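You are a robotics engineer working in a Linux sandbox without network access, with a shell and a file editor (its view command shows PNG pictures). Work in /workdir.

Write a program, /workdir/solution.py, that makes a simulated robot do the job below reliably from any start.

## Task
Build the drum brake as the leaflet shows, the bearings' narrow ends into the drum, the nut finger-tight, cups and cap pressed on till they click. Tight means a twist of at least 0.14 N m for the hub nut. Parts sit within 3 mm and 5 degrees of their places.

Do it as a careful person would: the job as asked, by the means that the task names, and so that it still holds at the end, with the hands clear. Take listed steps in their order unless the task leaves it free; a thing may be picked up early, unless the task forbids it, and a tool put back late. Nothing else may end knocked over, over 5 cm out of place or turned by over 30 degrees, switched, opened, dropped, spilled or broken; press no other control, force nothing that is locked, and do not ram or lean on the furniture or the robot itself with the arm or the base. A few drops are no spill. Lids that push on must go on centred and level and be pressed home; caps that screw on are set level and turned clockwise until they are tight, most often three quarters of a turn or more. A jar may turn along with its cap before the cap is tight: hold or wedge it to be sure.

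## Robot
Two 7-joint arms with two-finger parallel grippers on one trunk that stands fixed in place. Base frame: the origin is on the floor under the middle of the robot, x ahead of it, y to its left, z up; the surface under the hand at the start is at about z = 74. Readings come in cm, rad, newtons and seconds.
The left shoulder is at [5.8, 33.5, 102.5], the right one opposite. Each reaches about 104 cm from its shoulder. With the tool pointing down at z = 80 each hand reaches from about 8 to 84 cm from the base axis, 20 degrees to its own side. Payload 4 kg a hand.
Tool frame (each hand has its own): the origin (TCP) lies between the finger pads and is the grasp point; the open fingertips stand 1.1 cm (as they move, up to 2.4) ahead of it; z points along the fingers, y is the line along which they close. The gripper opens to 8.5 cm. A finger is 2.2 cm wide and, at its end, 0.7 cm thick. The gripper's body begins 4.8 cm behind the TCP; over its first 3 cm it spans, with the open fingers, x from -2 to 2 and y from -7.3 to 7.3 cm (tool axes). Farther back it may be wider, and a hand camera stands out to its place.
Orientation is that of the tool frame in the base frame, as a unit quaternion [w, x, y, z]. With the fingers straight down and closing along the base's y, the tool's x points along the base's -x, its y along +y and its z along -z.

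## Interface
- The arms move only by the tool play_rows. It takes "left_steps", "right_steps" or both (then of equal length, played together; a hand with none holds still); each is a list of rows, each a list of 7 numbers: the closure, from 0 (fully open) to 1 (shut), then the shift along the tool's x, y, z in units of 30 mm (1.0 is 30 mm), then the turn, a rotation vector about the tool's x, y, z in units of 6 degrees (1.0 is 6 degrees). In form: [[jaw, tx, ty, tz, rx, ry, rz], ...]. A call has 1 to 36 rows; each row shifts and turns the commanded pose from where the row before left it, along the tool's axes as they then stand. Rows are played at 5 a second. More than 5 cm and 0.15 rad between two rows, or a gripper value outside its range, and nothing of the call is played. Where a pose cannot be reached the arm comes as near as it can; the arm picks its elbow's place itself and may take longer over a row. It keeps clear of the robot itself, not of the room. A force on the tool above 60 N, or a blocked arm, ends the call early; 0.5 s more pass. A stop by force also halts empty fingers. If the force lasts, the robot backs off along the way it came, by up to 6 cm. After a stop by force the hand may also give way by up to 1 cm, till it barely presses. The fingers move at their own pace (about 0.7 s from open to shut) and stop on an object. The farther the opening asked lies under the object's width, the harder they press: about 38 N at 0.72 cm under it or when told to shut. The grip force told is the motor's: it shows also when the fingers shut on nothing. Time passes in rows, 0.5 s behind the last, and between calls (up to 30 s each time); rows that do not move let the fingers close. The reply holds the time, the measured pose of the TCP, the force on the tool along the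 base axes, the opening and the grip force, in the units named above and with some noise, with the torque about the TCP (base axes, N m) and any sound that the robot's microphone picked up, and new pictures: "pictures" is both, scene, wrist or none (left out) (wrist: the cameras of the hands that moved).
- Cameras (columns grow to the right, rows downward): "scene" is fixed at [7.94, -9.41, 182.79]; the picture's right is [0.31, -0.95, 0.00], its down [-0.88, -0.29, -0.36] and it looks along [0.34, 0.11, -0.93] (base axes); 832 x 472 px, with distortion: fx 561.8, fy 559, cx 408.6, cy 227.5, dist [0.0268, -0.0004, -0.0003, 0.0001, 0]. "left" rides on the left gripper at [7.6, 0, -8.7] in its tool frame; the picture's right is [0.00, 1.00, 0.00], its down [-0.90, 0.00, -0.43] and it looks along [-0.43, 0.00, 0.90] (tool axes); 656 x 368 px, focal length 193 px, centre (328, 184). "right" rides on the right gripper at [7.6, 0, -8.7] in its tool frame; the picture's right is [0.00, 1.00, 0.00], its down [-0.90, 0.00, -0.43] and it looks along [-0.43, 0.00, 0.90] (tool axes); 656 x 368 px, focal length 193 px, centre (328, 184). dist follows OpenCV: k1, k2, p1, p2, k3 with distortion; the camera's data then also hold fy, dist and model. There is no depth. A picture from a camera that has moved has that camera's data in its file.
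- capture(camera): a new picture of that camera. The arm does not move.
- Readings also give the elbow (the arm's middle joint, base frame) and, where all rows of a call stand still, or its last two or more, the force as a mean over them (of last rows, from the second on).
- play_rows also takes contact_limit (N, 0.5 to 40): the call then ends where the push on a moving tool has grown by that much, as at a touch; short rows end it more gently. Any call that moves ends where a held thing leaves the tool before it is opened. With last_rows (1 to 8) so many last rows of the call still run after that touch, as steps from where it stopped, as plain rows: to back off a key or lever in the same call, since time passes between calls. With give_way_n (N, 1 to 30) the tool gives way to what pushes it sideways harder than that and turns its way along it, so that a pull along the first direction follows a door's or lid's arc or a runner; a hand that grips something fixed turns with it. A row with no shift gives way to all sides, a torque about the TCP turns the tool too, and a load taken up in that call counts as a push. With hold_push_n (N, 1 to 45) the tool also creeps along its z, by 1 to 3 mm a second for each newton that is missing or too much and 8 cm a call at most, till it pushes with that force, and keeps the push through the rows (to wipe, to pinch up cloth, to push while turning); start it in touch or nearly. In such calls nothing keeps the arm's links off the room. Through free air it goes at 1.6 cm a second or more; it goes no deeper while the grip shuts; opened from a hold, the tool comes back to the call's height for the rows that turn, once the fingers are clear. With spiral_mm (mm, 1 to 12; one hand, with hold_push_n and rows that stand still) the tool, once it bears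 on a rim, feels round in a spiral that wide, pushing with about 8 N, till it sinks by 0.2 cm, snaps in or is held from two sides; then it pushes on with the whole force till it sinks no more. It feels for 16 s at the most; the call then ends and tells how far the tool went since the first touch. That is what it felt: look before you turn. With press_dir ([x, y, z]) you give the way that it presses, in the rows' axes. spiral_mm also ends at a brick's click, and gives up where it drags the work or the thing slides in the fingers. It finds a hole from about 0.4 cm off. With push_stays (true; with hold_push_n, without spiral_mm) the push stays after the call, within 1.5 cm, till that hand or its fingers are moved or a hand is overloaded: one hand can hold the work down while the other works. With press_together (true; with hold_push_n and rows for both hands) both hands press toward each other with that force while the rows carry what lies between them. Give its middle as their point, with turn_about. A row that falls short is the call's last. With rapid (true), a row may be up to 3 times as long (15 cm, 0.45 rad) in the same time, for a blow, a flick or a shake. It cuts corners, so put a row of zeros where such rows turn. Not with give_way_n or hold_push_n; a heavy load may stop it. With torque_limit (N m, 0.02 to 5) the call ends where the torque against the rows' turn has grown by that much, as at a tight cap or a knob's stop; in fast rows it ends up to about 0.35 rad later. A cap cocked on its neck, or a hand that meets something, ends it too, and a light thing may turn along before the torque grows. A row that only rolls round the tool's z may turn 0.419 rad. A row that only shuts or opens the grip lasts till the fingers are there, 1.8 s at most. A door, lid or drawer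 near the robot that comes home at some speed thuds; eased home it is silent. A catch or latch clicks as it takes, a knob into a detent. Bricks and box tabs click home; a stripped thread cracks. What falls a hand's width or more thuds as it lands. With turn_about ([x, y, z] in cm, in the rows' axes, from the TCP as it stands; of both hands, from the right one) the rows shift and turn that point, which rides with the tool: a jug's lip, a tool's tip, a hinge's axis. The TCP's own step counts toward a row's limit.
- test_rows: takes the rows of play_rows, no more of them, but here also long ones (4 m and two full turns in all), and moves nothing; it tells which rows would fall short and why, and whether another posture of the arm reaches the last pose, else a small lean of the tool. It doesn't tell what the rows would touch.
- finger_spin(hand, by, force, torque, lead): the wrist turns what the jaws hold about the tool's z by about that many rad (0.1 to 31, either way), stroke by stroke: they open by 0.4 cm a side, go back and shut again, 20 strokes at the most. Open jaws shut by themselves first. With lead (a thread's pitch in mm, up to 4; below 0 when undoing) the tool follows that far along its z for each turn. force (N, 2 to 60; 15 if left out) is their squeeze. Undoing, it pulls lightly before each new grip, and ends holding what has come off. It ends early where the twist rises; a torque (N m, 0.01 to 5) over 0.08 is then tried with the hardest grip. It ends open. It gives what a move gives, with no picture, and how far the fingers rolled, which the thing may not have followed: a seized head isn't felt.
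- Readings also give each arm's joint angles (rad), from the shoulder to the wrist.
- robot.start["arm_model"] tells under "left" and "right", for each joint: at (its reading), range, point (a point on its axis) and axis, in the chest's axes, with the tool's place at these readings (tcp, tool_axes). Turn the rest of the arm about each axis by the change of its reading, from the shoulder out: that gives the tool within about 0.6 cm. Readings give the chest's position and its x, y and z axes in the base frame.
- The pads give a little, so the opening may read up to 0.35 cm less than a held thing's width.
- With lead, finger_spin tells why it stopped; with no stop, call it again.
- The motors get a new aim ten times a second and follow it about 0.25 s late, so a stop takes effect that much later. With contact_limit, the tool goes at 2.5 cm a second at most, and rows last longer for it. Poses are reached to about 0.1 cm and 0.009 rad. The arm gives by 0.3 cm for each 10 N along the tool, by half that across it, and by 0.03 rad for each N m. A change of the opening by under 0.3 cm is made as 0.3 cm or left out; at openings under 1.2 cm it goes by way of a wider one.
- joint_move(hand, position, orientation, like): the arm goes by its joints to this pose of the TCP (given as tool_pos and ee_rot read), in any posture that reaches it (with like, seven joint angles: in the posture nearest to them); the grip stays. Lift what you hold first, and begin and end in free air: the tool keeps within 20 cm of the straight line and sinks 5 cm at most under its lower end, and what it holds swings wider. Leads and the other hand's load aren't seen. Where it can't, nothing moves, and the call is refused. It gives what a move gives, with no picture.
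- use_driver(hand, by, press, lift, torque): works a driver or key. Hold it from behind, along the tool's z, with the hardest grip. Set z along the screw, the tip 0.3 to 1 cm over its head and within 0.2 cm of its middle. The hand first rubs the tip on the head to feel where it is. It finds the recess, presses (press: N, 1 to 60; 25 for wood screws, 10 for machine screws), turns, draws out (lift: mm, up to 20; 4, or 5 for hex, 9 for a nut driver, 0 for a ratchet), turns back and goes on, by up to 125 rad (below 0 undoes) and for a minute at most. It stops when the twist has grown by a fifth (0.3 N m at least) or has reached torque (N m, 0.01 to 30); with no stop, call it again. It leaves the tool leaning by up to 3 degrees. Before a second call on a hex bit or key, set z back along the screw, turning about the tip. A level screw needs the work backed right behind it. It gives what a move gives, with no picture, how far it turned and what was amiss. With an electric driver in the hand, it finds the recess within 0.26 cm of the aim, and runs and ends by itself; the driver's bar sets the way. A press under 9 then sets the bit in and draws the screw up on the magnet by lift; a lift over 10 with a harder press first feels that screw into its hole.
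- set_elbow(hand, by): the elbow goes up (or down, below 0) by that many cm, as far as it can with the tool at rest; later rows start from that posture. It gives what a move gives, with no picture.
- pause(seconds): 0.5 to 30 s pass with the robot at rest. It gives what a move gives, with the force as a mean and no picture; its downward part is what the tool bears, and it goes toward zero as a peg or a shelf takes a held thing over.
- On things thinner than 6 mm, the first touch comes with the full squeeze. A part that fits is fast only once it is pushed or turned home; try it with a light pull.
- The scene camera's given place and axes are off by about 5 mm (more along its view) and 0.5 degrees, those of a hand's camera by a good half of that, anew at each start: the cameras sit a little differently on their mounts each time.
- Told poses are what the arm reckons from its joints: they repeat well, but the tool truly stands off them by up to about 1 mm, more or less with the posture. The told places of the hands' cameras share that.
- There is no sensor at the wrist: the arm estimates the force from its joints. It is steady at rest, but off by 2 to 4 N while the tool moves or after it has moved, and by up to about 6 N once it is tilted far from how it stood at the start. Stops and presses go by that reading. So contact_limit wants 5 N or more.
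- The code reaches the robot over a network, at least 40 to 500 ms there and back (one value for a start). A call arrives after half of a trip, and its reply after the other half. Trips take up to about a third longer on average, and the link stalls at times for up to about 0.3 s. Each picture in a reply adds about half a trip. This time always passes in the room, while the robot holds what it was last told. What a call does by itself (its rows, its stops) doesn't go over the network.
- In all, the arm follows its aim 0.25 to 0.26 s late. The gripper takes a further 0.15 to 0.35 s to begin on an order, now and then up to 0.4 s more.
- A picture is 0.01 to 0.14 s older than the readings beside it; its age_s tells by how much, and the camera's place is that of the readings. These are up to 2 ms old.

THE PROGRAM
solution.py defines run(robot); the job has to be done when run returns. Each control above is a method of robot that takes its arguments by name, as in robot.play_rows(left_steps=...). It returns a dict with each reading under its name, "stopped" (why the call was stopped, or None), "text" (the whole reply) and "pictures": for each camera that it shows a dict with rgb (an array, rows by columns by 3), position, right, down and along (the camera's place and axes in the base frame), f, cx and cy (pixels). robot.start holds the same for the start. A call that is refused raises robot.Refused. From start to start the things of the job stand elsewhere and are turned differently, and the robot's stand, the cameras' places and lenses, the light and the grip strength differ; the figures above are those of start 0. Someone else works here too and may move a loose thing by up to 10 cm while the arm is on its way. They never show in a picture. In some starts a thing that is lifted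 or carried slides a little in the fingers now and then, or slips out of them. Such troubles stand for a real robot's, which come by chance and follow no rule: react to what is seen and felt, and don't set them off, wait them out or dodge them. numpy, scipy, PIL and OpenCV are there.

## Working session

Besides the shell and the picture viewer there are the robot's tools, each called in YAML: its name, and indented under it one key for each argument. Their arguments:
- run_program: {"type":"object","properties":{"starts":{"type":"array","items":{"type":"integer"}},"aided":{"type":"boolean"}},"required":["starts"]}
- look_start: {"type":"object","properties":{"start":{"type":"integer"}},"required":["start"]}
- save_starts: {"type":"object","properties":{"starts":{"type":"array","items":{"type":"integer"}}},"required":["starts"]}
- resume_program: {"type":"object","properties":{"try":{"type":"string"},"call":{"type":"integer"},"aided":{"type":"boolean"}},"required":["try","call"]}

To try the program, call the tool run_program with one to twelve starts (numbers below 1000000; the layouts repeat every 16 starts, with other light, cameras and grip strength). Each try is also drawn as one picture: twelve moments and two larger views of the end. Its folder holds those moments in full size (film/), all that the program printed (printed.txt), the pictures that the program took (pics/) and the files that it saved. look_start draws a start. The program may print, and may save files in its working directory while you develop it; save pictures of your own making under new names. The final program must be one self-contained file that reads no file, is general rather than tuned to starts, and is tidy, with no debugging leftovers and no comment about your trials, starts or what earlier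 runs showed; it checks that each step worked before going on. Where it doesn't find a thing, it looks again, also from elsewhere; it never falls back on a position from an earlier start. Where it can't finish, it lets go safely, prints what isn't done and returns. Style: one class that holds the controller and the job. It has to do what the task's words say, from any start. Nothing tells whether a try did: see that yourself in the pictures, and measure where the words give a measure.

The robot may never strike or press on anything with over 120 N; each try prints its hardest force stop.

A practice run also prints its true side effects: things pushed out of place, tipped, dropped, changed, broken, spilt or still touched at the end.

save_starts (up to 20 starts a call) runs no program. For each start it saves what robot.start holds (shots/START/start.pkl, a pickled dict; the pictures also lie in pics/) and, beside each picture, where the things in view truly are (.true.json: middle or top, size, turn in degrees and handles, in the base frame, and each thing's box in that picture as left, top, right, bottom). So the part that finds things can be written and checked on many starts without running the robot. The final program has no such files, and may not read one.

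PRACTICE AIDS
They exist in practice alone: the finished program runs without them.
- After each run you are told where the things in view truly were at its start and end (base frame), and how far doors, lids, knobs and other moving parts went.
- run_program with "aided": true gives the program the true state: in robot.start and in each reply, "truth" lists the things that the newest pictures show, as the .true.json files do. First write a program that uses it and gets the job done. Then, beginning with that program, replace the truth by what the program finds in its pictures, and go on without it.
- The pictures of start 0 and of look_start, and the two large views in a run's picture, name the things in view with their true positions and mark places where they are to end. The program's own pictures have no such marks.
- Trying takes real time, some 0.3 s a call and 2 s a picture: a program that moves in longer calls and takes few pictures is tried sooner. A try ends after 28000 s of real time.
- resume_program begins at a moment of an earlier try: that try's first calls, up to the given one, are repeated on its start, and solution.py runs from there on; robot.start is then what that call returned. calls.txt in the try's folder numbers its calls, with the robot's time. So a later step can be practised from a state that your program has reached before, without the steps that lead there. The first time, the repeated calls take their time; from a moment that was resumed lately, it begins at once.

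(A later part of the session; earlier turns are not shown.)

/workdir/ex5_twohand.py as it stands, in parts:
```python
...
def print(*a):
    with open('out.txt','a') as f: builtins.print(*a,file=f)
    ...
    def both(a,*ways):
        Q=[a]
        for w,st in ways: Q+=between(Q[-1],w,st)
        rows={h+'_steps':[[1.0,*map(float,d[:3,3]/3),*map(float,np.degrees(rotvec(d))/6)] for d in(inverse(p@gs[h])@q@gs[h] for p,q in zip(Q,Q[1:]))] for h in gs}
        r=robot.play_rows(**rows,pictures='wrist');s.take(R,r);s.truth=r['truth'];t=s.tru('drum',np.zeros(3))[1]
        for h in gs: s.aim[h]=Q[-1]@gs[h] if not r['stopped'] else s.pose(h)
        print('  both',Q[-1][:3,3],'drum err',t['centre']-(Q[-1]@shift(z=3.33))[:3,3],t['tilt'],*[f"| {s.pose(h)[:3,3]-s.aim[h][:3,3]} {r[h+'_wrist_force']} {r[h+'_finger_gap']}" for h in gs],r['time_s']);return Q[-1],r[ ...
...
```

run_program:
  starts: [100,101,102,103,104,105,106,107,108,109,110,111]

```text
start 100: the program ran to its end; ended at 1122 s after 449 calls; force stops 0; side effects: none; picture: runs/043_start100/film.png
truly, at the start (base frame, cm): wheel cylinder middle [37.1, -10.3, 75.8], turned -93.0 degrees; lined shoe middle [51.8, 18.6, 75.5], turned 102.0 degrees; hold-down spring middle [38.0, 2.5, 74.5], turned -75.0 degrees; lined shoe middle [59.5, 32.7, 75.5], turned 90.0 degrees; hold-down spring middle [41.0, 8.7, 74.5], turned -112.0 degrees; adjuster strut middle [33.9, 23.6, 74.8], turned -72.0 degrees; return spring middle [39.9, 26.2, 74.6], turned -98.0 degrees; large bearing middle [37.8, -20.2, 74.7], turned -104.0 degrees; hub drum middle [57.3, -16.7, 77.3], turned -77.0 degrees; small bearing middle [38.3, -27.6, 74.6], turned -117.0 degrees; thrust washer middle [45.8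, -37.9, 75.3], turned -123.0 degrees; spring cup middle [39.1, -1.6, 74.4], turned -105.0 degrees; spring cup middle [33.0, -2.7, 74.4], turned -103.0 degrees; hub nut middle [45.7, -31.5, 74.6], turned -70.0 degrees; grease cap middle [64.2, -37.5, 75.9], turned -94.0 degrees
truly, at the end (base frame, cm): large bearing middle [54.0, 3.0, 80.9], turned -64.0 degrees; hub drum middle [54.0, 3.1, 82.6], turned -90.0 degrees; small bearing middle [54.0, 3.0, 85.2], turned 143.0 degrees; hub nut middle [54.0, 3.0, 86.9], turned 30.0 degrees; grease cap middle [54.0, 3.1, 87.1], turned -4.0 degrees; washer rest middle [45.8, -37.9, 74.6], turned -123.0 degrees
Setback with the wheel cylinder: it is no longer where it was.
The brake is built.

start 101: the program ran to its end; ended at 1129 s after 493 calls; force stops 0; side effects: none; picture: runs/043_start101/film.png
truly, at the start (base frame, cm): wheel cylinder middle [42.4, -19.0, 75.8], turned -128.0 degrees; lined shoe middle [54.2, 19.4, 75.5], turned 80.0 degrees; hold-down spring middle [38.5, 11.4, 74.5], turned -108.0 degrees; lined shoe middle [68.4, 31.7, 75.5], turned 67.0 degrees; hold-down spring middle [43.6, -2.2, 74.5], turned -71.0 degrees; adjuster strut middle [34.1, 31.6, 74.8], turned -70.0 degrees; return spring middle [52.0, 33.6, 74.6], turned -56.0 degrees; large bearing middle [44.4, -29.8, 74.7], turned -87.0 degrees; hub drum middle [58.9, -18.4, 77.3], turned -91.0 degrees; small bearing middle [35.2, -25.1, 74.6], turned -74.0 degrees; thrust washer middle [56.2, -44.0, 75.3], turned -118.0 degrees; spring cup middle [31.9, -0.6, 74.4], turned -107.0 degrees; spring cup middle [38.1, 6.1, 74.4], turned -56.0 degrees; hub nut middle [45.2, -39.1, 74.6], turned -83.0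 degrees; grease cap middle [54.5, -36.4, 75.9], turned -110.0 degrees; washer rest middle [56.2, -44.0, 74.6], turned -118.0 degrees
truly, at the end (base frame, cm): large bearing middle [54.0, 3.0, 80.9], turned -45.0 degrees; hub drum middle [54.1, 3.0, 82.6], turned -90.0 degrees; small bearing middle [54.0, 3.0, 85.2], turned -173.0 degrees; grease cap middle [54.1, 3.0, 87.1], turned -19.0 degrees; washer rest middle [56.2, -44.0, 74.6], turned -118.0 degrees
Setback with the wheel cylinder: it is no longer where it was.
Setback with the hold-down spring: it has to be laid down in the open for a proper hold.
Setback with the large bearing: it has slid in the fingers.
Setback with the large bearing: it slipped out of the fingers.
The brake is built.

start 102: the program ran to its end; ended at 1044 s after 446 calls; force stops 0; side effects: none; picture: runs/043_start102/film.png
truly, at the start (base frame, cm): wheel cylinder middle [33.8, -11.6, 75.8], turned -82.0 degrees; lined shoe middle [57.4, 18.0, 75.5], turned 68.0 degrees; hold-down spring middle [34.2, 15.0, 74.5], turned -70.0 degrees; lined shoe middle [62.7, 33.3, 75.5], turned 75.0 degrees; hold-down spring middle [36.6, -5.0, 74.5], turned -65.0 degrees; adjuster strut middle [44.0, 26.8, 74.8], turned -85.0 degrees; return spring middle [36.6, 24.7, 74.6], turned -62.0 degrees; large bearing middle [39.8, -14.2, 74.7], turned -90.0 degrees; hub drum middle [54.9, -22.1, 77.3], turned -96.0 degrees; small bearing middle [38.1, -22.4, 74.6], turned -96.0 degrees; thrust washer middle [47.9, -42.2, 75.3], turned -93.0 degrees; spring cup middle [41.1, 0.7, 74.4], turned -124.0 degrees; spring cup middle [30.5, 7.3, 74.4], turned -90.0 degrees; hub nut middle [31.5, -36.2, 74.6], turned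 -64.0 degrees; grease cap middle [58.2, -38.1, 75.9], turned -56.0 degrees
truly, at the end (base frame, cm): large bearing middle [54.0, 3.0, 80.9], turned -60.0 degrees; hub drum middle [54.1, 2.9, 82.6], turned -90.0 degrees; small bearing middle [54.0, 3.0, 85.2], turned 153.0 degrees; grease cap middle [54.1, 2.9, 87.1], turned 34.0 degrees; washer rest middle [47.9, -42.2, 74.6], turned -93.0 degrees
Setback with the hold-down spring: it is no longer where it was.
The brake is built.

start 103: the program ran to its end; ended at 989 s after 476 calls; force stops 0; side effects: none; picture: runs/043_start103/film.png
truly, at the start (base frame, cm): wheel cylinder middle [32.5, -12.6, 75.8], turned -122.0 degrees; lined shoe middle [56.8, 17.1, 75.5], turned 87.0 degrees; hold-down spring middle [33.6, 15.5, 74.5], turned -120.0 degrees; lined shoe middle [51.4, 28.1, 75.5], turned 80.0 degrees; hold-down spring middle [29.9, 9.7, 74.5], turned -107.0 degrees; adjuster strut middle [33.2, 31.7, 74.8], turned -63.0 degrees; return spring middle [40.6, 28.1, 74.6], turned -90.0 degrees; large bearing middle [35.1, -22.2, 74.7], turned -73.0 degrees; hub drum middle [51.5, -21.4, 77.3], turned -101.0 degrees; small bearing middle [34.1, -30.0, 74.6], turned -88.0 degrees; thrust washer middle [42.2, -39.4, 75.3], turned -113.0 degrees; spring cup middle [47.8, -7.4, 74.4], turned -106.0 degrees; spring cup middle [38.4, 0.4, 74.4], turned -127.0 degrees; hub nut middle [33.4, -39.9, 74.6], turned -85.0 degrees; grease cap middle [55.5, -39.4, 75.9], turned -85.0 degrees
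truly, at the end (base frame, cm): hub drum middle [54.0, 3.0, 82.6], turned -90.0 degrees; small bearing middle [54.0, 3.0, 85.2], turned -179.0 degrees; thrust washer middle [54.0, 3.0, 86.0], turned 1.0 degrees; hub nut middle [54.0, 3.0, 86.9], turned 30.0 degrees; grease cap middle [54.0, 3.0, 87.1], turned 14.0 degrees; washer rest middle [42.2, -39.4, 74.6], turned -113.0 degrees
Setback with the spring cup: it has to be laid down in the open for a proper hold.
Setback with the large bearing: it has slid in the fingers.
The brake is built.

start 104: the program ran to its end; ended at 1124 s after 514 calls; force stops 0; side effects: none; picture: runs/043_start104/film.png
truly, at the start (base frame, cm): wheel cylinder middle [31.6, -10.9, 75.8], turned -70.0 degrees; lined shoe middle [56.4, 18.9, 75.5], turned 69.0 degrees; hold-down spring middle [41.6, 19.0, 74.5], turned -82.0 degrees; lined shoe middle [57.2, 34.9, 75.5], turned 106.0 degrees; hold-down spring middle [30.5, 11.0, 74.5], turned -66.0 degrees; adjuster strut middle [33.1, 26.9, 74.8], turned -81.0 degrees; return spring middle [44.3, 34.5, 74.6], turned -88.0 degrees; large bearing middle [38.2, -11.9, 74.7], turned -70.0 degrees; hub drum middle [56.9, -19.9, 77.3], turned -114.0 degrees; small bearing middle [36.4, -23.2, 74.6], turned -91.0 degrees; thrust washer middle [42.1, -40.1, 75.3], turned -107.0 degrees; spring cup middle [30.4, 4.1, 74.4], turned -119.0 degrees; spring cup middle [34.7, -0.2, 74.4], turned -91.0 degrees; hub nut middle [40.5, -33.8, 74.6], turned -128.0 degrees; grease cap middle [57.1, -40.5, 75.9], turned -99.0 degrees
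truly, at the end (base frame, cm): large bearing middle [54.0, 3.0, 80.9], turned -45.0 degrees; hub drum middle [54.0, 3.0, 82.6], turned -90.0 degrees; small bearing middle [54.0, 3.0, 85.2], turned 169.0 degrees; thrust washer middle [54.0, 3.0, 86.0], turned 1.0 degrees; hub nut middle [54.0, 3.0, 86.9], turned -30.0 degrees; grease cap middle [54.0, 3.0, 87.1], turned 1.0 degrees; washer rest middle [42.1, -40.1, 74.6], turned -107.0 degrees
Setback with the wheel cylinder: it has slid in the fingers.
Setback with the wheel cylinder: it slipped out of the fingers.
Setback with the shoe: it slipped out of the fingers.
Setback with the spring cup: it slipped out of the fingers.
The brake is built.

start 105: the program ran to its end; ended at 920 s after 435 calls; force stops 0; side effects: none; picture: runs/043_start105/film.png
truly, at the start (base frame, cm): wheel cylinder middle [40.1, -13.0, 75.8], turned -82.0 degrees; lined shoe middle [51.1, 18.5, 75.5], turned 75.0 degrees; hold-down spring middle [37.4, 11.5, 74.5], turned -79.0 degrees; lined shoe middle [55.5, 33.1, 75.5], turned 111.0 degrees; hold-down spring middle [38.9, 7.6, 74.5], turned -114.0 degrees; adjuster strut middle [43.6, 36.7, 74.8], turned -92.0 degrees; return spring middle [33.1, 21.8, 74.6], turned -71.0 degrees; large bearing middle [36.0, -20.1, 74.7], turned -82.0 degrees; hub drum middle [57.8, -23.2, 77.3], turned -87.0 degrees; small bearing middle [35.7, -29.3, 74.6], turned -87.0 degrees; thrust washer middle [55.4, -38.1, 75.3], turned -79.0 degrees; spring cup middle [29.8, 3.3, 74.4], turned -88.0 degrees; spring cup middle [40.4, 1.1, 74.4], turned -57.0 degrees; hub nut middle [40.0, -40.6, 74.6], turned -103.0 degrees; grease cap middle [67.5, -38.5, 75.9],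 turned -90.0 degrees; washer rest middle [55.4, -38.1, 74.6], turned -79.0 degrees
truly, at the end (base frame, cm): large bearing middle [54.0, 3.0, 80.9], turned -45.0 degrees; hub drum middle [54.0, 3.0, 82.6], turned -90.0 degrees; small bearing middle [54.0, 3.0, 85.2], turned 173.0 degrees; hub nut middle [54.0, 3.0, 86.9], turned -31.0 degrees; grease cap middle [54.0, 3.0, 87.1], turned 0.0 degrees; washer rest middle [55.4, -38.1, 74.6], turned -79.0 degrees
The brake is built.

start 106: the program ran to its end; ended at 1501 s after 559 calls; force stops 0; side effects: none; picture: runs/043_start106/film.png
truly, at the start (base frame, cm): wheel cylinder middle [38.5, -9.2, 75.8], turned -88.0 degrees; lined shoe middle [57.1, 18.2, 75.5], turned 83.0 degrees; hold-down spring middle [30.4, 10.6, 74.5], turned -125.0 degrees; lined shoe middle [52.1, 31.7, 75.5], turned 76.0 degrees; hold-down spring middle [36.2, 2.8, 74.5], turned -96.0 degrees; adjuster strut middle [35.5, 34.1, 74.8], turned -87.0 degrees; return spring middle [39.8, 16.0, 74.6], turned -115.0 degrees; large bearing middle [36.8, -20.6, 74.7], turned -90.0 degrees; hub drum middle [52.5, -18.7, 77.3], turned -86.0 degrees; small bearing middle [38.1, -28.3, 74.6], turned -107.0 degrees; thrust washer middle [40.1, -35.0, 75.3], turned -52.0 degrees; spring cup middle [41.1, 1.6, 74.4], turned -62.0 degrees; spring cup middle [35.5, -15.6, 74.4], turned -104.0 degrees; hub nut middle [37.2, -40.8, 74.6], turned -105.0 degrees; grease cap middle [59.8, -42.0, 75.9], turned -123.0 degrees; washer rest middle [40.1, -35.0, 74.6], turned -52.0 degrees
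truly, at the end (base frame, cm): hub drum middle [54.0, 3.0, 82.6], turned -90.0 degrees; small bearing middle [54.0, 3.0, 85.2], turned 153.0 degrees; thrust washer middle [54.0, 3.0, 86.0], turned 1.0 degrees; hub nut middle [54.0, 3.0, 86.9], turned -30.0 degrees; grease cap middle [54.0, 3.0, 87.1], turned -169.0 degrees; washer rest middle [40.1, -35.0, 74.6], turned -52.0 degrees
Setback with the wheel cylinder: it slipped out of the fingers.
Setback with the wheel cylinder: it slipped out of the fingers.
Setback with the shoe: it slipped out of the fingers.
Setback with the shoe: it is no longer where it was.
Setback with the cap: it slipped out of the fingers.
The brake is built.

start 107: the program ran to its end; ended at 1037 s after 482 calls; force stops 0; side effects: none; picture: runs/043_start107/film.png
truly, at the start (base frame, cm): wheel cylinder middle [40.9, -6.1, 75.8], turned -89.0 degrees; lined shoe middle [60.8, 16.4, 75.5], turned 79.0 degrees; hold-down spring middle [40.5, 1.1, 74.5], turned -93.0 degrees; lined shoe middle [61.6, 34.0, 75.5], turned 74.0 degrees; hold-down spring middle [36.9, 8.7, 74.5], turned -75.0 degrees; adjuster strut middle [44.9, 18.6, 74.8], turned -83.0 degrees; return spring middle [33.8, 28.1, 74.6], turned -125.0 degrees; large bearing middle [33.9, -13.4, 74.7], turned -68.0 degrees; hub drum middle [52.0, -22.7, 77.3], turned -98.0 degrees; small bearing middle [37.0, -26.8, 74.6], turned -80.0 degrees; thrust washer middle [54.9, -38.1, 75.3], turned -86.0 degrees; spring cup middle [42.0, 5.8, 74.4], turned -54.0 degrees; spring cup middle [36.7, -4.1, 74.4], turned -76.0 degrees; hub nut middle [45.1, -41.0, 74.6], turned -127.0 degrees; grease cap middle [66.9, -38.7, 75.9], turned -74.0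 degrees
truly, at the end (base frame, cm): large bearing middle [54.0, 3.0, 80.9], turned -38.0 degrees; hub drum middle [54.0, 3.0, 82.6], turned -90.0 degrees; small bearing middle [54.0, 3.0, 85.2], turned 179.0 degrees; grease cap middle [54.0, 3.0, 87.1], turned 16.0 degrees; washer rest middle [54.9, -38.1, 74.6], turned -86.0 degrees
Setback with the wheel cylinder: it has slid in the fingers.
Setback with the spring cup: it has to be laid down in the open for a proper hold.
Setback with the spring cup: it has slid in the fingers.
The brake is built.

start 108: the program ran to its end; ended at 1270 s after 521 calls; force stops 0; side effects: none; picture: runs/043_start108/film.png
truly, at the start (base frame, cm): wheel cylinder middle [31.3, -14.0, 75.8], turned -90.0 degrees; lined shoe middle [59.4, 20.1, 75.5], turned 90.0 degrees; hold-down spring middle [46.5, 19.0, 74.5], turned -77.0 degrees; lined shoe middle [50.7, 34.0, 75.5], turned 72.0 degrees; hold-down spring middle [40.6, 13.1, 74.5], turned -118.0 degrees; adjuster strut middle [32.2, 25.4, 74.8], turned -76.0 degrees; return spring middle [38.1, 24.1, 74.6], turned -84.0 degrees; large bearing middle [31.8, -21.9, 74.7], turned -89.0 degrees; hub drum middle [51.7, -20.4, 77.3], turned -100.0 degrees; small bearing middle [32.6, -29.2, 74.6], turned -113.0 degrees; thrust washer middle [46.3, -37.3, 75.3], turned -89.0 degrees; spring cup middle [31.6, 0.9, 74.4], turned -115.0 degrees; spring cup middle [30.1, 6.3, 74.4], turned -74.0 degrees; hub nut middle [39.5, -35.8, 74.6], turned -75.0 degrees; grease cap middle [64.4, -38.4, 75.9], turned -109.0 degrees
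truly, at the end (base frame, cm): hub drum middle [54.0, 3.0, 82.6], turned -90.0 degrees; small bearing middle [54.0, 3.0, 85.2], turned -116.0 degrees; thrust washer middle [54.0, 3.0, 86.0], turned 0.0 degrees; grease cap middle [54.0, 3.0, 87.1], turned -127.0 degrees; washer rest middle [46.3, -37.3, 74.6], turned -89.0 degrees
Setback with the wheel cylinder: it is no longer where it was.
Setback with the small bearing: it slipped out of the fingers.
Setback with the nut: it has slid in the fingers.
Setback with the cap: it slipped out of the fingers.
The brake is built.

start 109: the program ran to its end; ended at 1089 s after 444 calls; force stops 0; side effects: none; picture: runs/043_start109/film.png
truly, at the start (base frame, cm): wheel cylinder middle [40.3, -8.2, 75.8], turned -75.0 degrees; lined shoe middle [52.4, 18.1, 75.5], turned 74.0 degrees; hold-down spring middle [39.5, 13.9, 74.5], turned -129.0 degrees; lined shoe middle [51.6, 31.3, 75.5], turned 80.0 degrees; hold-down spring middle [41.5, 0.0, 74.5], turned -98.0 degrees; adjuster strut middle [34.9, 20.5, 74.8], turned -92.0 degrees; return spring middle [39.9, 31.7, 74.6], turned -98.0 degrees; large bearing middle [33.2, -21.8, 74.7], turned -95.0 degrees; hub drum middle [56.6, -21.8, 77.3], turned -100.0 degrees; small bearing middle [40.8, -28.2, 74.6], turned -115.0 degrees; thrust washer middle [48.0, -41.1, 75.3], turned -87.0 degrees; spring cup middle [38.9, 4.3, 74.4], turned -59.0 degrees; spring cup middle [31.2, -4.1, 74.4], turned -83.0 degrees; hub nut middle [34.0, -35.2, 74.6], turned -82.0 degrees; grease cap middle [56.9, -38.0, 75.9], turned -92.0 degrees
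truly, at the end (base frame, cm): large bearing middle [54.0, 3.0, 80.9], turned -55.0 degrees; hub drum middle [54.0, 3.1, 82.6], turned -90.0 degrees; small bearing middle [54.0, 3.0, 85.2], turned 145.0 degrees; hub nut middle [54.0, 3.0, 86.9], turned 31.0 degrees; grease cap middle [54.0, 3.1, 87.1], turned -2.0 degrees; washer rest middle [48.0, -41.1, 74.6], turned -87.0 degrees
Setback with the wheel cylinder: it is no longer where it was.
The brake is built.

start 110: the program ran to its end; ended at 910 s after 434 calls; force stops 0; side effects: none; picture: runs/043_start110/film.png
truly, at the start (base frame, cm): wheel cylinder middle [34.7, -11.5, 75.8], turned -75.0 degrees; lined shoe middle [57.2, 16.9, 75.5], turned 98.0 degrees; hold-down spring middle [39.5, 12.1, 74.5], turned -60.0 degrees; lined shoe middle [65.1, 28.0, 75.5], turned 86.0 degrees; hold-down spring middle [46.5, 17.5, 74.5], turned -130.0 degrees; adjuster strut middle [34.9, 30.3, 74.8], turned -107.0 degrees; return spring middle [40.9, 33.3, 74.6], turned -93.0 degrees; large bearing middle [32.9, -22.3, 74.7], turned -79.0 degrees; hub drum middle [50.9, -17.7, 77.3], turned -101.0 degrees; small bearing middle [34.1, -29.4, 74.6], turned -79.0 degrees; thrust washer middle [41.8, -32.9, 75.3], turned -91.0 degrees; spring cup middle [30.4, 10.0, 74.4], turned -114.0 degrees; spring cup middle [34.2, -2.5, 74.4], turned -96.0 degrees; hub nut middle [38.8, -37.9, 74.6], turned -69.0 degrees; grease cap middle [51.0, -42.5, 75.9], turned -78.0 degrees; washer rest middle [41.8, -32.9, 74.6], turned -91.0 degrees
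truly, at the end (base frame, cm): large bearing middle [54.0, 3.0, 80.9], turned -45.0 degrees; hub drum middle [54.0, 3.0, 82.6], turned -90.0 degrees; small bearing middle [54.0, 3.0, 85.2], turned -179.0 degrees; thrust washer middle [54.0, 3.0, 86.0], turned 0.0 degrees; hub nut middle [54.0, 3.0, 86.9], turned 30.0 degrees; grease cap middle [54.0, 3.0, 87.1], turned 22.0 degrees; washer rest middle [41.8, -32.9, 74.6], turned -91.0 degrees
The brake is built.

start 111: the program ran to its end; ended at 1219 s after 483 calls; force stops 0; side effects: none; picture: runs/043_start111/film.png
truly, at the start (base frame, cm): wheel cylinder middle [32.6, -13.4, 75.8], turned -63.0 degrees; lined shoe middle [58.6, 18.1, 75.5], turned 86.0 degrees; hold-down spring middle [44.7, 14.4, 74.5], turned -113.0 degrees; lined shoe middle [58.7, 31.2, 75.5], turned 93.0 degrees; hold-down spring middle [30.4, 2.3, 74.5], turned -65.0 degrees; adjuster strut middle [45.4, 26.5, 74.8], turned -109.0 degrees; return spring middle [33.9, 27.5, 74.6], turned -65.0 degrees; large bearing middle [37.0, -22.1, 74.7], turned -76.0 degrees; hub drum middle [54.2, -19.4, 77.3], turned -103.0 degrees; small bearing middle [31.3, -29.3, 74.6], turned -91.0 degrees; thrust washer middle [46.1, -36.1, 75.3], turned -80.0 degrees; spring cup middle [39.8, 10.1, 74.4], turned -66.0 degrees; spring cup middle [42.1, -2.4, 74.4], turned -60.0 degrees; hub nut middle [38.1, -36.1, 74.6], turned -96.0 degrees; grease cap middle [52.6, -41.7, 75.9], turned -84.0 degrees; washer rest middle [46.1, -36.1, 74.6], turned -80.0 degrees
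truly, at the end (base frame, cm): large bearing middle [54.0, 3.0, 80.9], turned -36.0 degrees; hub drum middle [54.0, 3.0, 82.6], turned -90.0 degrees; small bearing middle [54.0, 3.0, 85.2], turned 168.0 degrees; thrust washer middle [54.0, 3.0, 86.0], turned 0.0 degrees; hub nut middle [54.0, 3.0, 86.9], turned -30.0 degrees; grease cap middle [54.0, 3.0, 87.1], turned 17.0 degrees; washer rest middle [46.1, -36.1, 74.6], turned -80.0 degrees
Setback with the shoe: it slipped out of the fingers.
Setback with the shoe: it slipped out of the fingers.
The brake is built.
```

```bash
cd /workdir; cat > chk.py <<'E'
import sys,glob,json,numpy as np,cv2
from PIL import Image
run=int(sys.argv[1]);A=[];B=[]
for d in sorted(glob.glob(f'runs/{run:03d}_*')):
    P={}
    for f in glob.glob(d+'/pics/*.png'):
        n,h=f.split('/')[-1][:-4].split('_');P.setdefault(int(n),[]).append(f)
    N=sorted(P);both=[n for n in N[1:] if len(P[n])==2]
    def tcp(n):
        j=json.load(open(P[n][0][:-3]+'json'));k=[k for k in j if 'pos' in k][0];return np.array(j[k])
    near=[n for n in N[1:] if len(P[n])==1 and np.hypot(*(tcp(n)[:2]-(54,3)))<8.6]
    for L,n,box,k in ((A,max(n for n in near if n<both[0]),(0,300,168,488),1.25),(B,near[-2],(100,230,258,398),2)):
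        im=np.array(Image.open(P[n][0]).convert('RGB'))[box[0]:box[1],box[2]:box[3]];im=cv2.resize((255*(im/255)**.8).astype('uint8'),None,fx=k,fy=k,interpolation=cv2.INTER_CUBIC)
        cv2.putText(im,d.split('start')[1],(4,18),0,.6,(255,255,0),2);L.append(im)
for L,f in ((A,'v/a.png'),(B,'v/b.png')): Image.fromarray(np.vstack([np.hstack(L[i:i+4]) for i in range(0,len(L),4)])).save(f)
E
python3 chk.py 43
```

```text
(no output)
```

View /workdir/v/a.png

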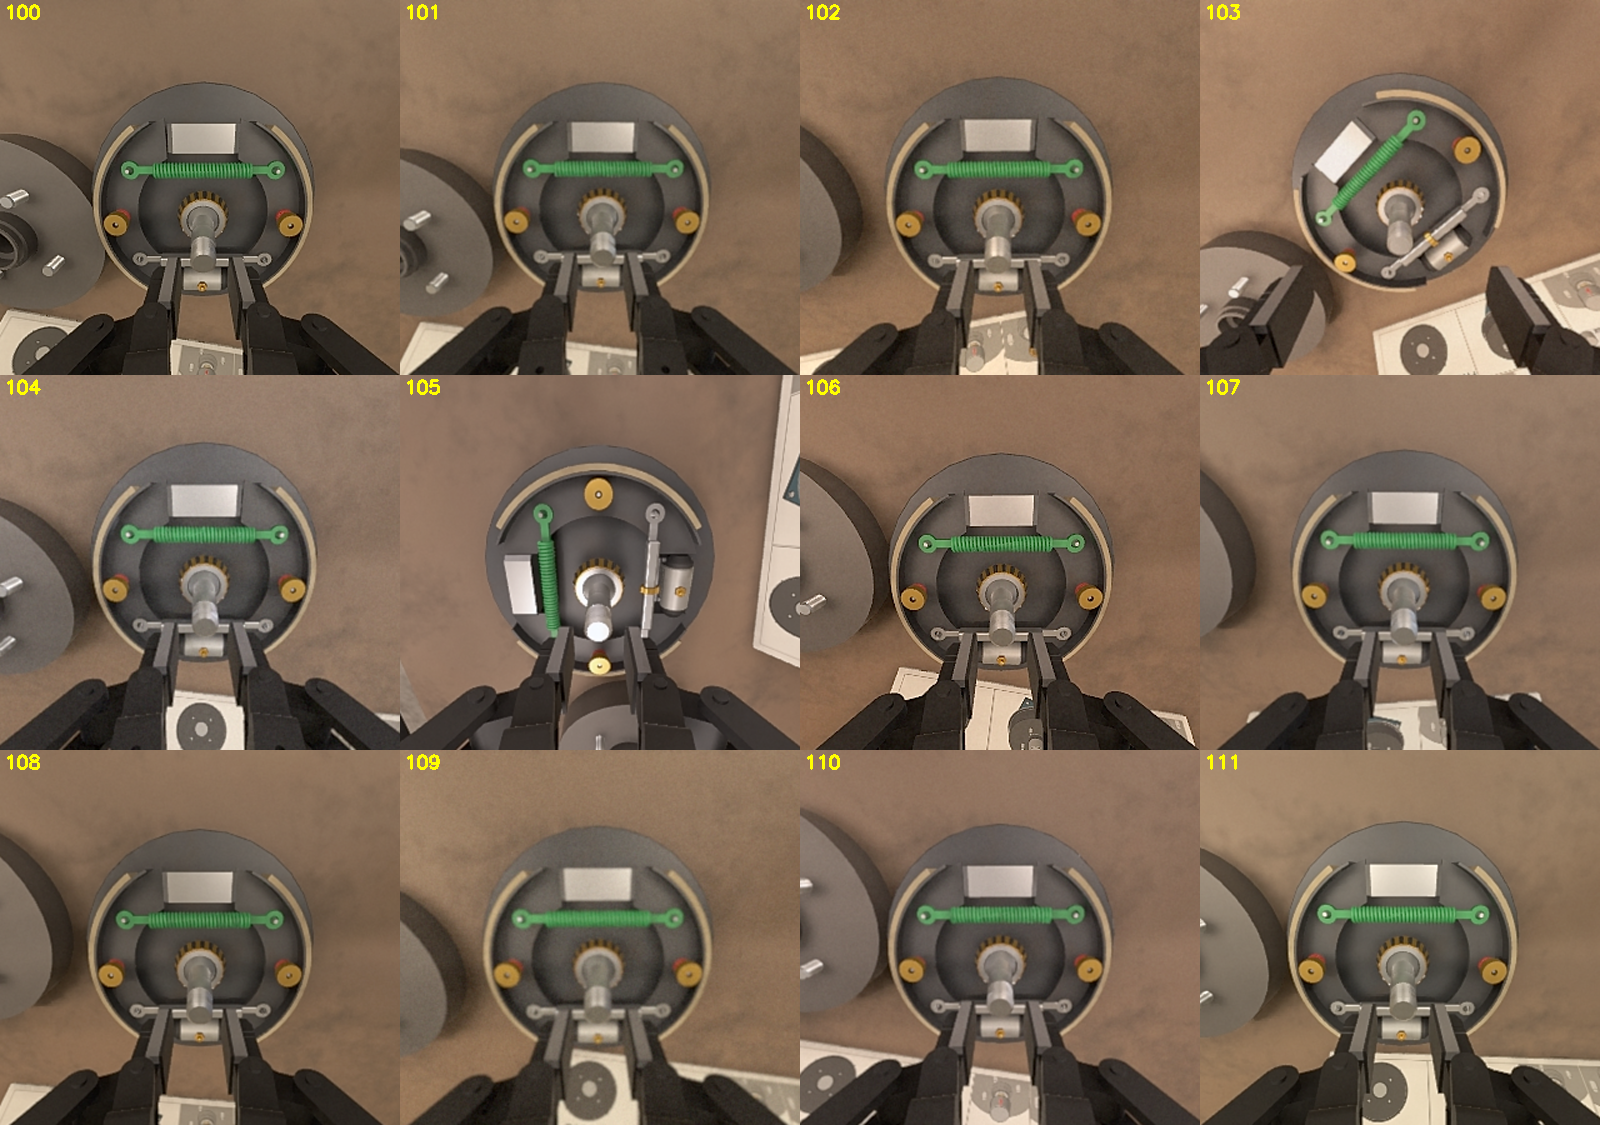

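View /workdir/v/b.png

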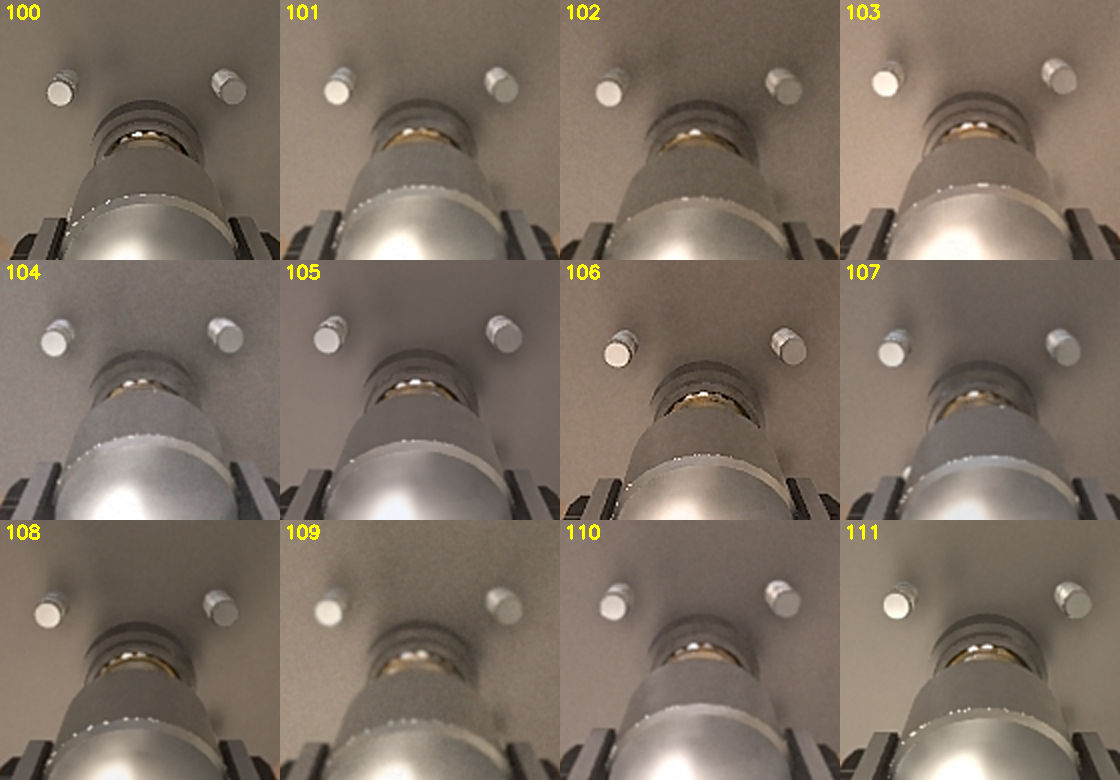

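```bash
cd /workdir && md5sum solution.py final_v6.py && wc -l solution.py && cat chk.py && ls
```

```text
e1501af9493d5c064d73cde85bfdbd37  solution.py
e1501af9493d5c064d73cde85bfdbd37  final_v6.py
1565 solution.py
import sys,glob,json,numpy as np,cv2
from PIL import Image
run=int(sys.argv[1]);A=[];B=[]
for d in sorted(glob.glob(f'runs/{run:03d}_*')):
    P={}
    for f in glob.glob(d+'/pics/*.png'):
        n,h=f.split('/')[-1][:-4].split('_');P.setdefault(int(n),[]).append(f)
    N=sorted(P);both=[n for n in N[1:] if len(P[n])==2]
    def tcp(n):
        j=json.load(open(P[n][0][:-3]+'json'));k=[k for k in j if 'pos' in k][0];return np.array(j[k])
    near=[n for n in N[1:] if len(P[n])==1 and np.hypot(*(tcp(n)[:2]-(54,3)))<8.6]
    for L,n,box,k in ((A,max(n for n in near if n<both[0]),(0,300,168,488),1.25),(B,near[-2],(100,230,258,398),2)):
        im=np.array(Image.open(P[n][0]).convert('RGB'))[box[0]:box[1],box[2]:box[3]];im=cv2.resize((255*(im/255)**.8).astype('uint8'),None,fx=k,fy=k,interpolation=cv2.INTER_CUBIC)
        cv2.putText(im,d.split('start')[1],(4,18),0,.6,(255,255,0),2);L.append(im)
for L,f in ((A,'v/a.png'),(B,'v/b.png')): Image.fromarray(np.vstack([np.hstack(L[i:i+4]) for i in range(0,len(L),4)])).save(f)
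__pycache__
arm.py
chk.py
dims.py
dimsX.pkl
dimsX2.pkl
dimsX_cam.pkl
dimsX_tool.pkl
dr.sh
ed.py
ex1.py
ex2.py
ex3.py
ex3b.py
ex4.py
ex5.py
ex5_twohand.py
ex6.py
ex7.py
final_v6.py
geo.py
jt.py
kin.py
lib.py
mk.sh
o.sh
pics
rs.py
runs
sh.py
shots
show.sh
sl.py
sm.py
solution.py
src
src_v1
src_v2
src_v3
src_v4
src_v5
src_v6
st.py
start0
t1.py
t10.py
t11.py
t12.py
t13.py
t14.py
t15.py
t16.py
t17.py
t18.py
t19.py
t2.py
t20.py
t21.py
t22.py
t3.py
t4.py
t5.py
t6.py
t7.py
t8.py
t9.py
v
vw.py
xlib.py
```

```bash
cd /workdir && ls runs | grep '^043' && d=$(ls -d runs/043_*101*) && ls $d && cat $d/printed.txt && grep -n -i -B3 -A12 'finger_spin' $d/calls.txt | tail -60; ls $d/pics | tail -24
```

```text
043_start100
043_start101
043_start102
043_start103
043_start104
043_start105
043_start106
043_start107
043_start108
043_start109
043_start110
043_start111
calls.txt
film
film.png
pics
printed.txt
solution.py
Setback with the wheel cylinder: it is no longer where it was.
Setback with the hold-down spring: it has to be laid down in the open for a proper hold.
Setback with the large bearing: it has slid in the fingers.
Setback with the large bearing: it slipped out of the fingers.
The brake is built.
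455-455 887.9 s play_rows
456-456 889.3 s play_rows
457-457 891.4 s play_rows
458:458 957.9 s finger_spin
459:459 1032.0 s finger_spin
460:460 1069.9 s finger_spin
461-461 1070.8 s play_rows
462-462 1072.3 s play_rows
463-463 1073.2 s play_rows
464-464 1074.9 s play_rows
465-465 1075.9 s play_rows
466-466 1079.5 s play_rows
467-467 1080.5 s play_rows
468-468 1081.7 s play_rows
469-469 1084.0 s play_rows
470-470 1084.9 s play_rows
471-471 1086.6 s play_rows
472-472 1087.5 s play_rows
493_right.json
493_right.png
497_right.json
497_right.png
499_right.json
499_right.png
501_right.json
501_right.png
514_right.json
514_right.png
518_right.json
518_right.png
520_right.json
520_right.png
523_right.json
523_right.png
528_right.json
528_right.png
530_right.json
530_right.png
532_right.json
532_right.png
546_right.json
546_right.png
```

```bash
cd /workdir && grep -n 'def ' solution.py | sed -n 1,140p; grep -n -B30 -A30 'finger_spin' solution.py
```

```text
19:def shift(x=0.0, y=0.0, z=0.0):
25:def turn(axis, degrees):
31:def nudge(vector):
38:def frame(origin, axes):
42:def inverse(pose):
49:def apply(pose, points):
53:def rotvec(pose):
57:def yaw_of(pose):
62:def tilt_of(pose):
66:def angle_between(first, second):
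70:def wrap(angle, period=360.0):
74:def distance(first, second):
78:def upright(x, y, z, yaw):
83:def route(start, *legs):
95:def curve(start, goal, centre):
102:def posture_for(arm, goal, easy):
104:    def misfit(angles):
122:def lathe(outline, pose=np.eye(4), arc=180.0):
126:def tube(radius, low, high, bore=0.0, pose=np.eye(4), arc=180.0):
130:def prism(outline, low, high, pose=np.eye(4)):
134:def block(half_x, half_y, low, high, pose=np.eye(4)):
138:def arc_points(radius, first, last, count):
143:def placed(pose, solids):
147:def bounds(solid):
155:def inside(solid, points):
171:def hidden(points, eye, solids):
190:def solid_edges(solid, eye, spacing):
194:    def line(start, end):
232:def model_edges(solids, eye, spacing):
236:def surface_points(solids):
240:def tip_reach(gap):
245:def hold_at(tips, width):
250:def gripper_solids(gap, margin):
267:def project(view, points):
272:def screened(view, solids):
276:def sample(image, pixels):
281:def edge_pixels(view, pose, edges):
289:def in_sight(view, solids, pose, points):
297:def find_edges(view, pixels, normals, reach):
313:def crowded(pixels, normals):
324:def grain_of(image):
331:def visible_edges(view, solids, pose, pixels_apart=2.0):
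337:def agreement(view, pixels, normals):
343:def support(views, solids, pose, strict=False):
361:def sweep(view, solids, poses, radius, step, plane=np.eye(3)[:2]):
380:def fit(sights, spread, reaches=(3.0, 2.0, 1.5, 1.5)):
413:def refine(views, solids, pose, spread, reaches=(3.0, 2.0, 1.5, 1.5)):
425:def top_view(view, image, height):
432:def colour_masks(view, table):
446:def relief(solids):
456:def likely_places(views, masks, solids, period, table):
622:def ways_to_lie(name):
629:def offering(hand, other):
637:def slid_drum(left, right):
643:def pad_solids(gap):
650:def adjust(views, pads, mount, plate, play):
652:    def sights(view):
653:        def shown(v, pose):
664:def crowding(tool, gap, points):
677:def is_covered(tool, gap, solids):
683:def fitting_holds(step, hand, seat, lowest):
692:def makeshift_holds(step, kind):
715:def turned(part, yaw):
720:def wrist_yaw(hand, tool):
725:def locate(views, kind, pose, spread):
731:def settle(views, part, radius):
743:def prop_up(views, part):
754:def settle_dropped(view, part, radius):
756:    def evidence(guess):
766:def unexplained(view, pose):
775:def find_astray(views, name, faces):
777:    def score(find):
791:def overlap(first, second):
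800:def find_parts(views, names, table, doubted, dropped):
860:    def __init__(self, robot):
884:    def plate(self):
889:    def table(self):
892:    def tool(self, hand=None):
897:    def force(self):
900:    def opening(self):
903:    def note(self, reply, hands):
918:    def play(self, routes, **options):
933:    def stay(self, rows=1, **options):
936:    def go(self, *legs, **options):
939:    def move(self, *legs):
950:    def lower(self, *legs):
954:    def raised(self, height):
957:    def grip(self, gap):
963:    def travel(self, goal, height=None, around=False):
974:    def park(self):
977:    def swing(self, goal):
991:    def unwind(self):
1000:    def use(self, hand):
1007:    def view_of(self, hand):
1014:    def look(self):
1018:    def look_over(self, place, yaw):
1024:    def fitted(self):
1028:    def brake(self):
1031:    def find_plate(self):
1042:    def calibrate(self, plate):
1061:    def feel_spindle(self, plate):
1073:    def set_up(self):
1081:    def survey(self):
1093:    def search_brake(self, name):
1102:    def is_missing(self, name):
1109:    def claim(self, name):
1116:    def obstacles(self):
1120:    def choose_grasp(self, step, part, hands):
1125:        def cost(grasp):
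1159:    def inspect(self, part, radius):
1171:    def pick(self, step, part):
1204:    def lift(self):
1216:    def check_hold(self, slide=0.125):
1231:    def turn_over(self):
1260:    def tip_up(self):
1267:    def free_spot(self, part):
1279:    def put_down(self):
1289:    def holding(self, pose, height=0.0):
1293:    def height_over(self, seat):
1296:    def release(self):
1301:    def insert(self, step):
1324:    def press(self, step, yaw):
1345:    def tighten(self, step, nut):
1364:    def find_over_seat(self, step, views, heights, tilt):
1374:    def is_seated(self, step, views):
1377:    def verify(self, step):
1385:    def bring(self, step):
1396:    def fit_part(self, step):
1407:    def grip_drum(self, part):
1433:    def carry(self, *legs, **options):
1439:    def check_drum(self):
1456:    def mount_drum(self, step):
1483:    def return_drum(self):
1492:    def leave_drum(self):
1503:    def bring_drum(self, step):
1516:    def fit_drum(self, step):
1523:    def recover(self):
1533:    def attempt(self, label, action, *arguments):
1545:    def withdraw(self):
1551:    def build(self):
1324-    def press(self, step, yaw):
1325-        """Presses the part from above with the fingertips; tells whether it went home."""
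1326-        gap, top = PRESSES[step.name]
1327-        home = shift(z=top + tip_reach(gap)) @ upright(*(self.plate @ step.seat)[:3, 3], yaw)
1328-        clear = shift(z=min(step.entry, 3.6) + 0.8) @ home
1329-        self.move((clear, 1.5))
1330-        self.grip(gap)
1331-        rest = self.force()
1332-        self.lower((shift(z=-0.2) @ home, 0.2))
1333-        heights = [np.inf, np.inf]
1334-        for _ in range(25):
1335-            force, height = self.force() - rest, self.tool()[2, 3] - home[2, 3]
1336-            solid = -0.2 < height < 0.25 and heights[-2] - height < 0.1
1337-            done = self.clicked or solid and force[2] > FIRM if step.name in CLICKING else solid
1338-            heights.append(height)
1339-            if done or force[2] > FIRM or height < -0.4 or self.go((shift(*0.03 * force[:2]) @ self.raised(-0.4), 0.3)):
1340-                break
1341-        self.go((self.raised(0.4 * len(heights)), 0.5))
1342-        self.move((shift(z=3) @ clear, 1))
1343-        return done
1344-
1345-    def tighten(self, step, nut):
1346-        """Runs the nut down its thread till the twist rises; backs it off a little if that is short of its seat."""
1347-        width = KINDS["nut"].width
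1348-        height = nut[2, 3] + step.tips[2] + tip_reach(width)
1349-        goal = upright(*self.plate[:2, 3], height, wrap(yaw_of(nut), 60))
1350-        self.gap[self.hand] = width + SLACK
1351-        self.move((shift(z=2.5) @ goal, 1.5))
1352-        self.lower((goal, 0.4))
1353-        for _ in range(ATTEMPTS):
1354:            reply = self.robot.finger_spin(hand=self.hand, by=31, force=15, torque=NUT_TORQUE, lead=NUT_LEAD)
1355-            self.note(reply, [self.hand])
1356-            self.gap[self.hand] = self.opening()
1357-            if "torque asked for" in reply["text"]:
1358-                if self.is_seated(step, [self.look()]):
1359-                    self.release()
1360-                    return
1361:                self.note(self.robot.finger_spin(hand=self.hand, by=-3, force=30, lead=-NUT_LEAD), [self.hand])
1362-        raise RuntimeError("it does not come tight")
1363-
1364-    def find_over_seat(self, step, views, heights, tilt):
1365-        """The part's pose if the views show it near one of these heights over its seat. The nut may be turned."""
1366-        views = [screened(view, self.brake()) for view in views]
1367-        yaws = range(0, 60, 4) if step.name == "nut" else [0]
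1368-        trials = [self.plate @ step.seat @ shift(z=height) @ turn("z", yaw) for height in heights for yaw in yaws]
1369-        trial = max(trials, key=lambda pose: support(views, KINDS[step.name].solids, pose))
1370-        score, pose = locate(views, KINDS[step.name], trial, (0.1, 0.1, 0.3, 2, 2, 3))
1371-        seen = score > SEEN + 0.1 and distance(pose, trial) < 0.3 and angle_between(pose, trial) < tilt
1372-        return pose if seen else None
1373-
1374-    def is_seated(self, step, views):
1375-        return self.find_over_seat(step, views, [0], tilt=5) is not None
1376-
1377-    def verify(self, step):
1378-        """Makes sure by sight that the part is in its seat, from more sides if the first look leaves a doubt."""
1379-        views, yaws = [self.look()], [135, 45]
1380-        while not self.is_seated(step, views[-2:]):
1381-            if not yaws:
1382-                raise RuntimeError("it is not in its seat")
1383-            views.append(self.look_over(step.seat, yaws.pop()))
1384-
1385-    def bring(self, step):
1386-        """Gets the part onto what guides it, unless an earlier attempt has left it there; gives its pose."""
1387-        if self.is_missing(step.name) and (self.taken or step.name in self.dropped):
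1388-            views = [self.look_over(step.seat, yaw) for yaw in (45, 135)]
1389-            pose = self.find_over_seat(step, views, np.arange(0, step.entry, 0.15), tilt=15)
1390-            if pose is not None:
1391-                return pose
```

```bash
cd /workdir && cat > chk_nut.py <<'E'
import glob,json,re,numpy as np,cv2
from PIL import Image
L=[]
for d in sorted(glob.glob('runs/043_*')):
    spins=[int(re.match(r'\d+',l).group()) for l in open(d+'/calls.txt') if 'finger_spin' in l]
    P={int(f.split('/')[-1].split('_')[0]):f for f in glob.glob(d+'/pics/*.png')}
    after=[n for n in sorted(P) if n>=spins[-1]]
    print(d,spins,after[:5],len(open(d+'/calls.txt').readlines()),max(P))
E
python3 chk_nut.py; d=runs/043_start101; head -5 $d/calls.txt; tail -3 $d/calls.txt; cat $d/pics/493_right.json; sed -n 1005,1024p solution.py; grep -n '^NUT_' solution.py
```

```text
runs/043_start100 [412, 413, 414] [416, 420, 422, 424, 439] 449 501
runs/043_start101 [458, 459, 460] [461, 465, 469, 471, 473] 493 546
runs/043_start102 [409, 410, 411] [413, 417, 419, 421, 436] 446 497
runs/043_start103 [440, 441, 442] [444, 448, 450, 452, 467] 476 526
runs/043_start104 [477, 478, 479] [481, 485, 487, 489, 503] 514 564
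runs/043_start105 [400, 401, 402] [402, 406, 408, 411, 425] 435 485
runs/043_start106 [494, 495, 496] [498, 500, 504, 508, 510] 559 615
runs/043_start107 [447, 448, 449] [449, 452, 456, 458, 461] 482 535
runs/043_start108 [459, 460, 461] [467, 469, 472, 477, 479] 521 575
runs/043_start109 [408, 409, 410] [412, 416, 418, 420, 435] 444 496
runs/043_start110 [397, 398, 399] [400, 404, 406, 408, 423] 434 485
runs/043_start111 [447, 448, 449] [451, 454, 458, 460, 462] 483 536
1 2.7 s joint_move
2 5.5 s joint_move
3 8.5 s play_rows
4 9.4 s play_rows
5 14.4 s play_rows
491 1124.4 s play_rows
492 1125.3 s play_rows
493 1129.0 s play_rows
{"position": [48.46, -32.23, 85.43], "right": [0.9057, -0.4239, 0.0023], "down": [-0.3844, -0.819, 0.4261], "along": [-0.1788, -0.3867, -0.9047], "f": 192.7, "cx": 328.0, "cy": 184.0, "age_s": 0.111}    # ------------------------------------------------------------ seeing

    def view_of(self, hand):
        picture, tool = self.readings["pictures"][hand], self.tool(hand)
        image = cv2.GaussianBlur(np.asarray(picture["rgb"], np.float32), (0, 0), 0.5)
        fingers = placed(tool, gripper_solids(self.readings[hand + "_finger_gap"], 0.08))
        centre = np.array([picture["cx"], picture["cy"]]) - 0.5
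        return View(image, grain_of(image), tool, tool @ self.mount[hand], picture["f"], centre, fingers)

    def look(self):
        self.stay(pictures="wrist")
        return self.view_of(self.hand)

    def look_over(self, place, yaw):
        """The view from above this place on the plate."""
        self.gap[self.hand] = OPEN
        self.travel(upright(*apply(self.plate, (*place[:2, 3], SPINDLE_TOP + 4.5)), yaw * SIDES[self.hand]))
        return self.look()

    def fitted(self):
839:NUT_TORQUE, NUT_LEAD = 0.3, 1.5  # N m and mm
```

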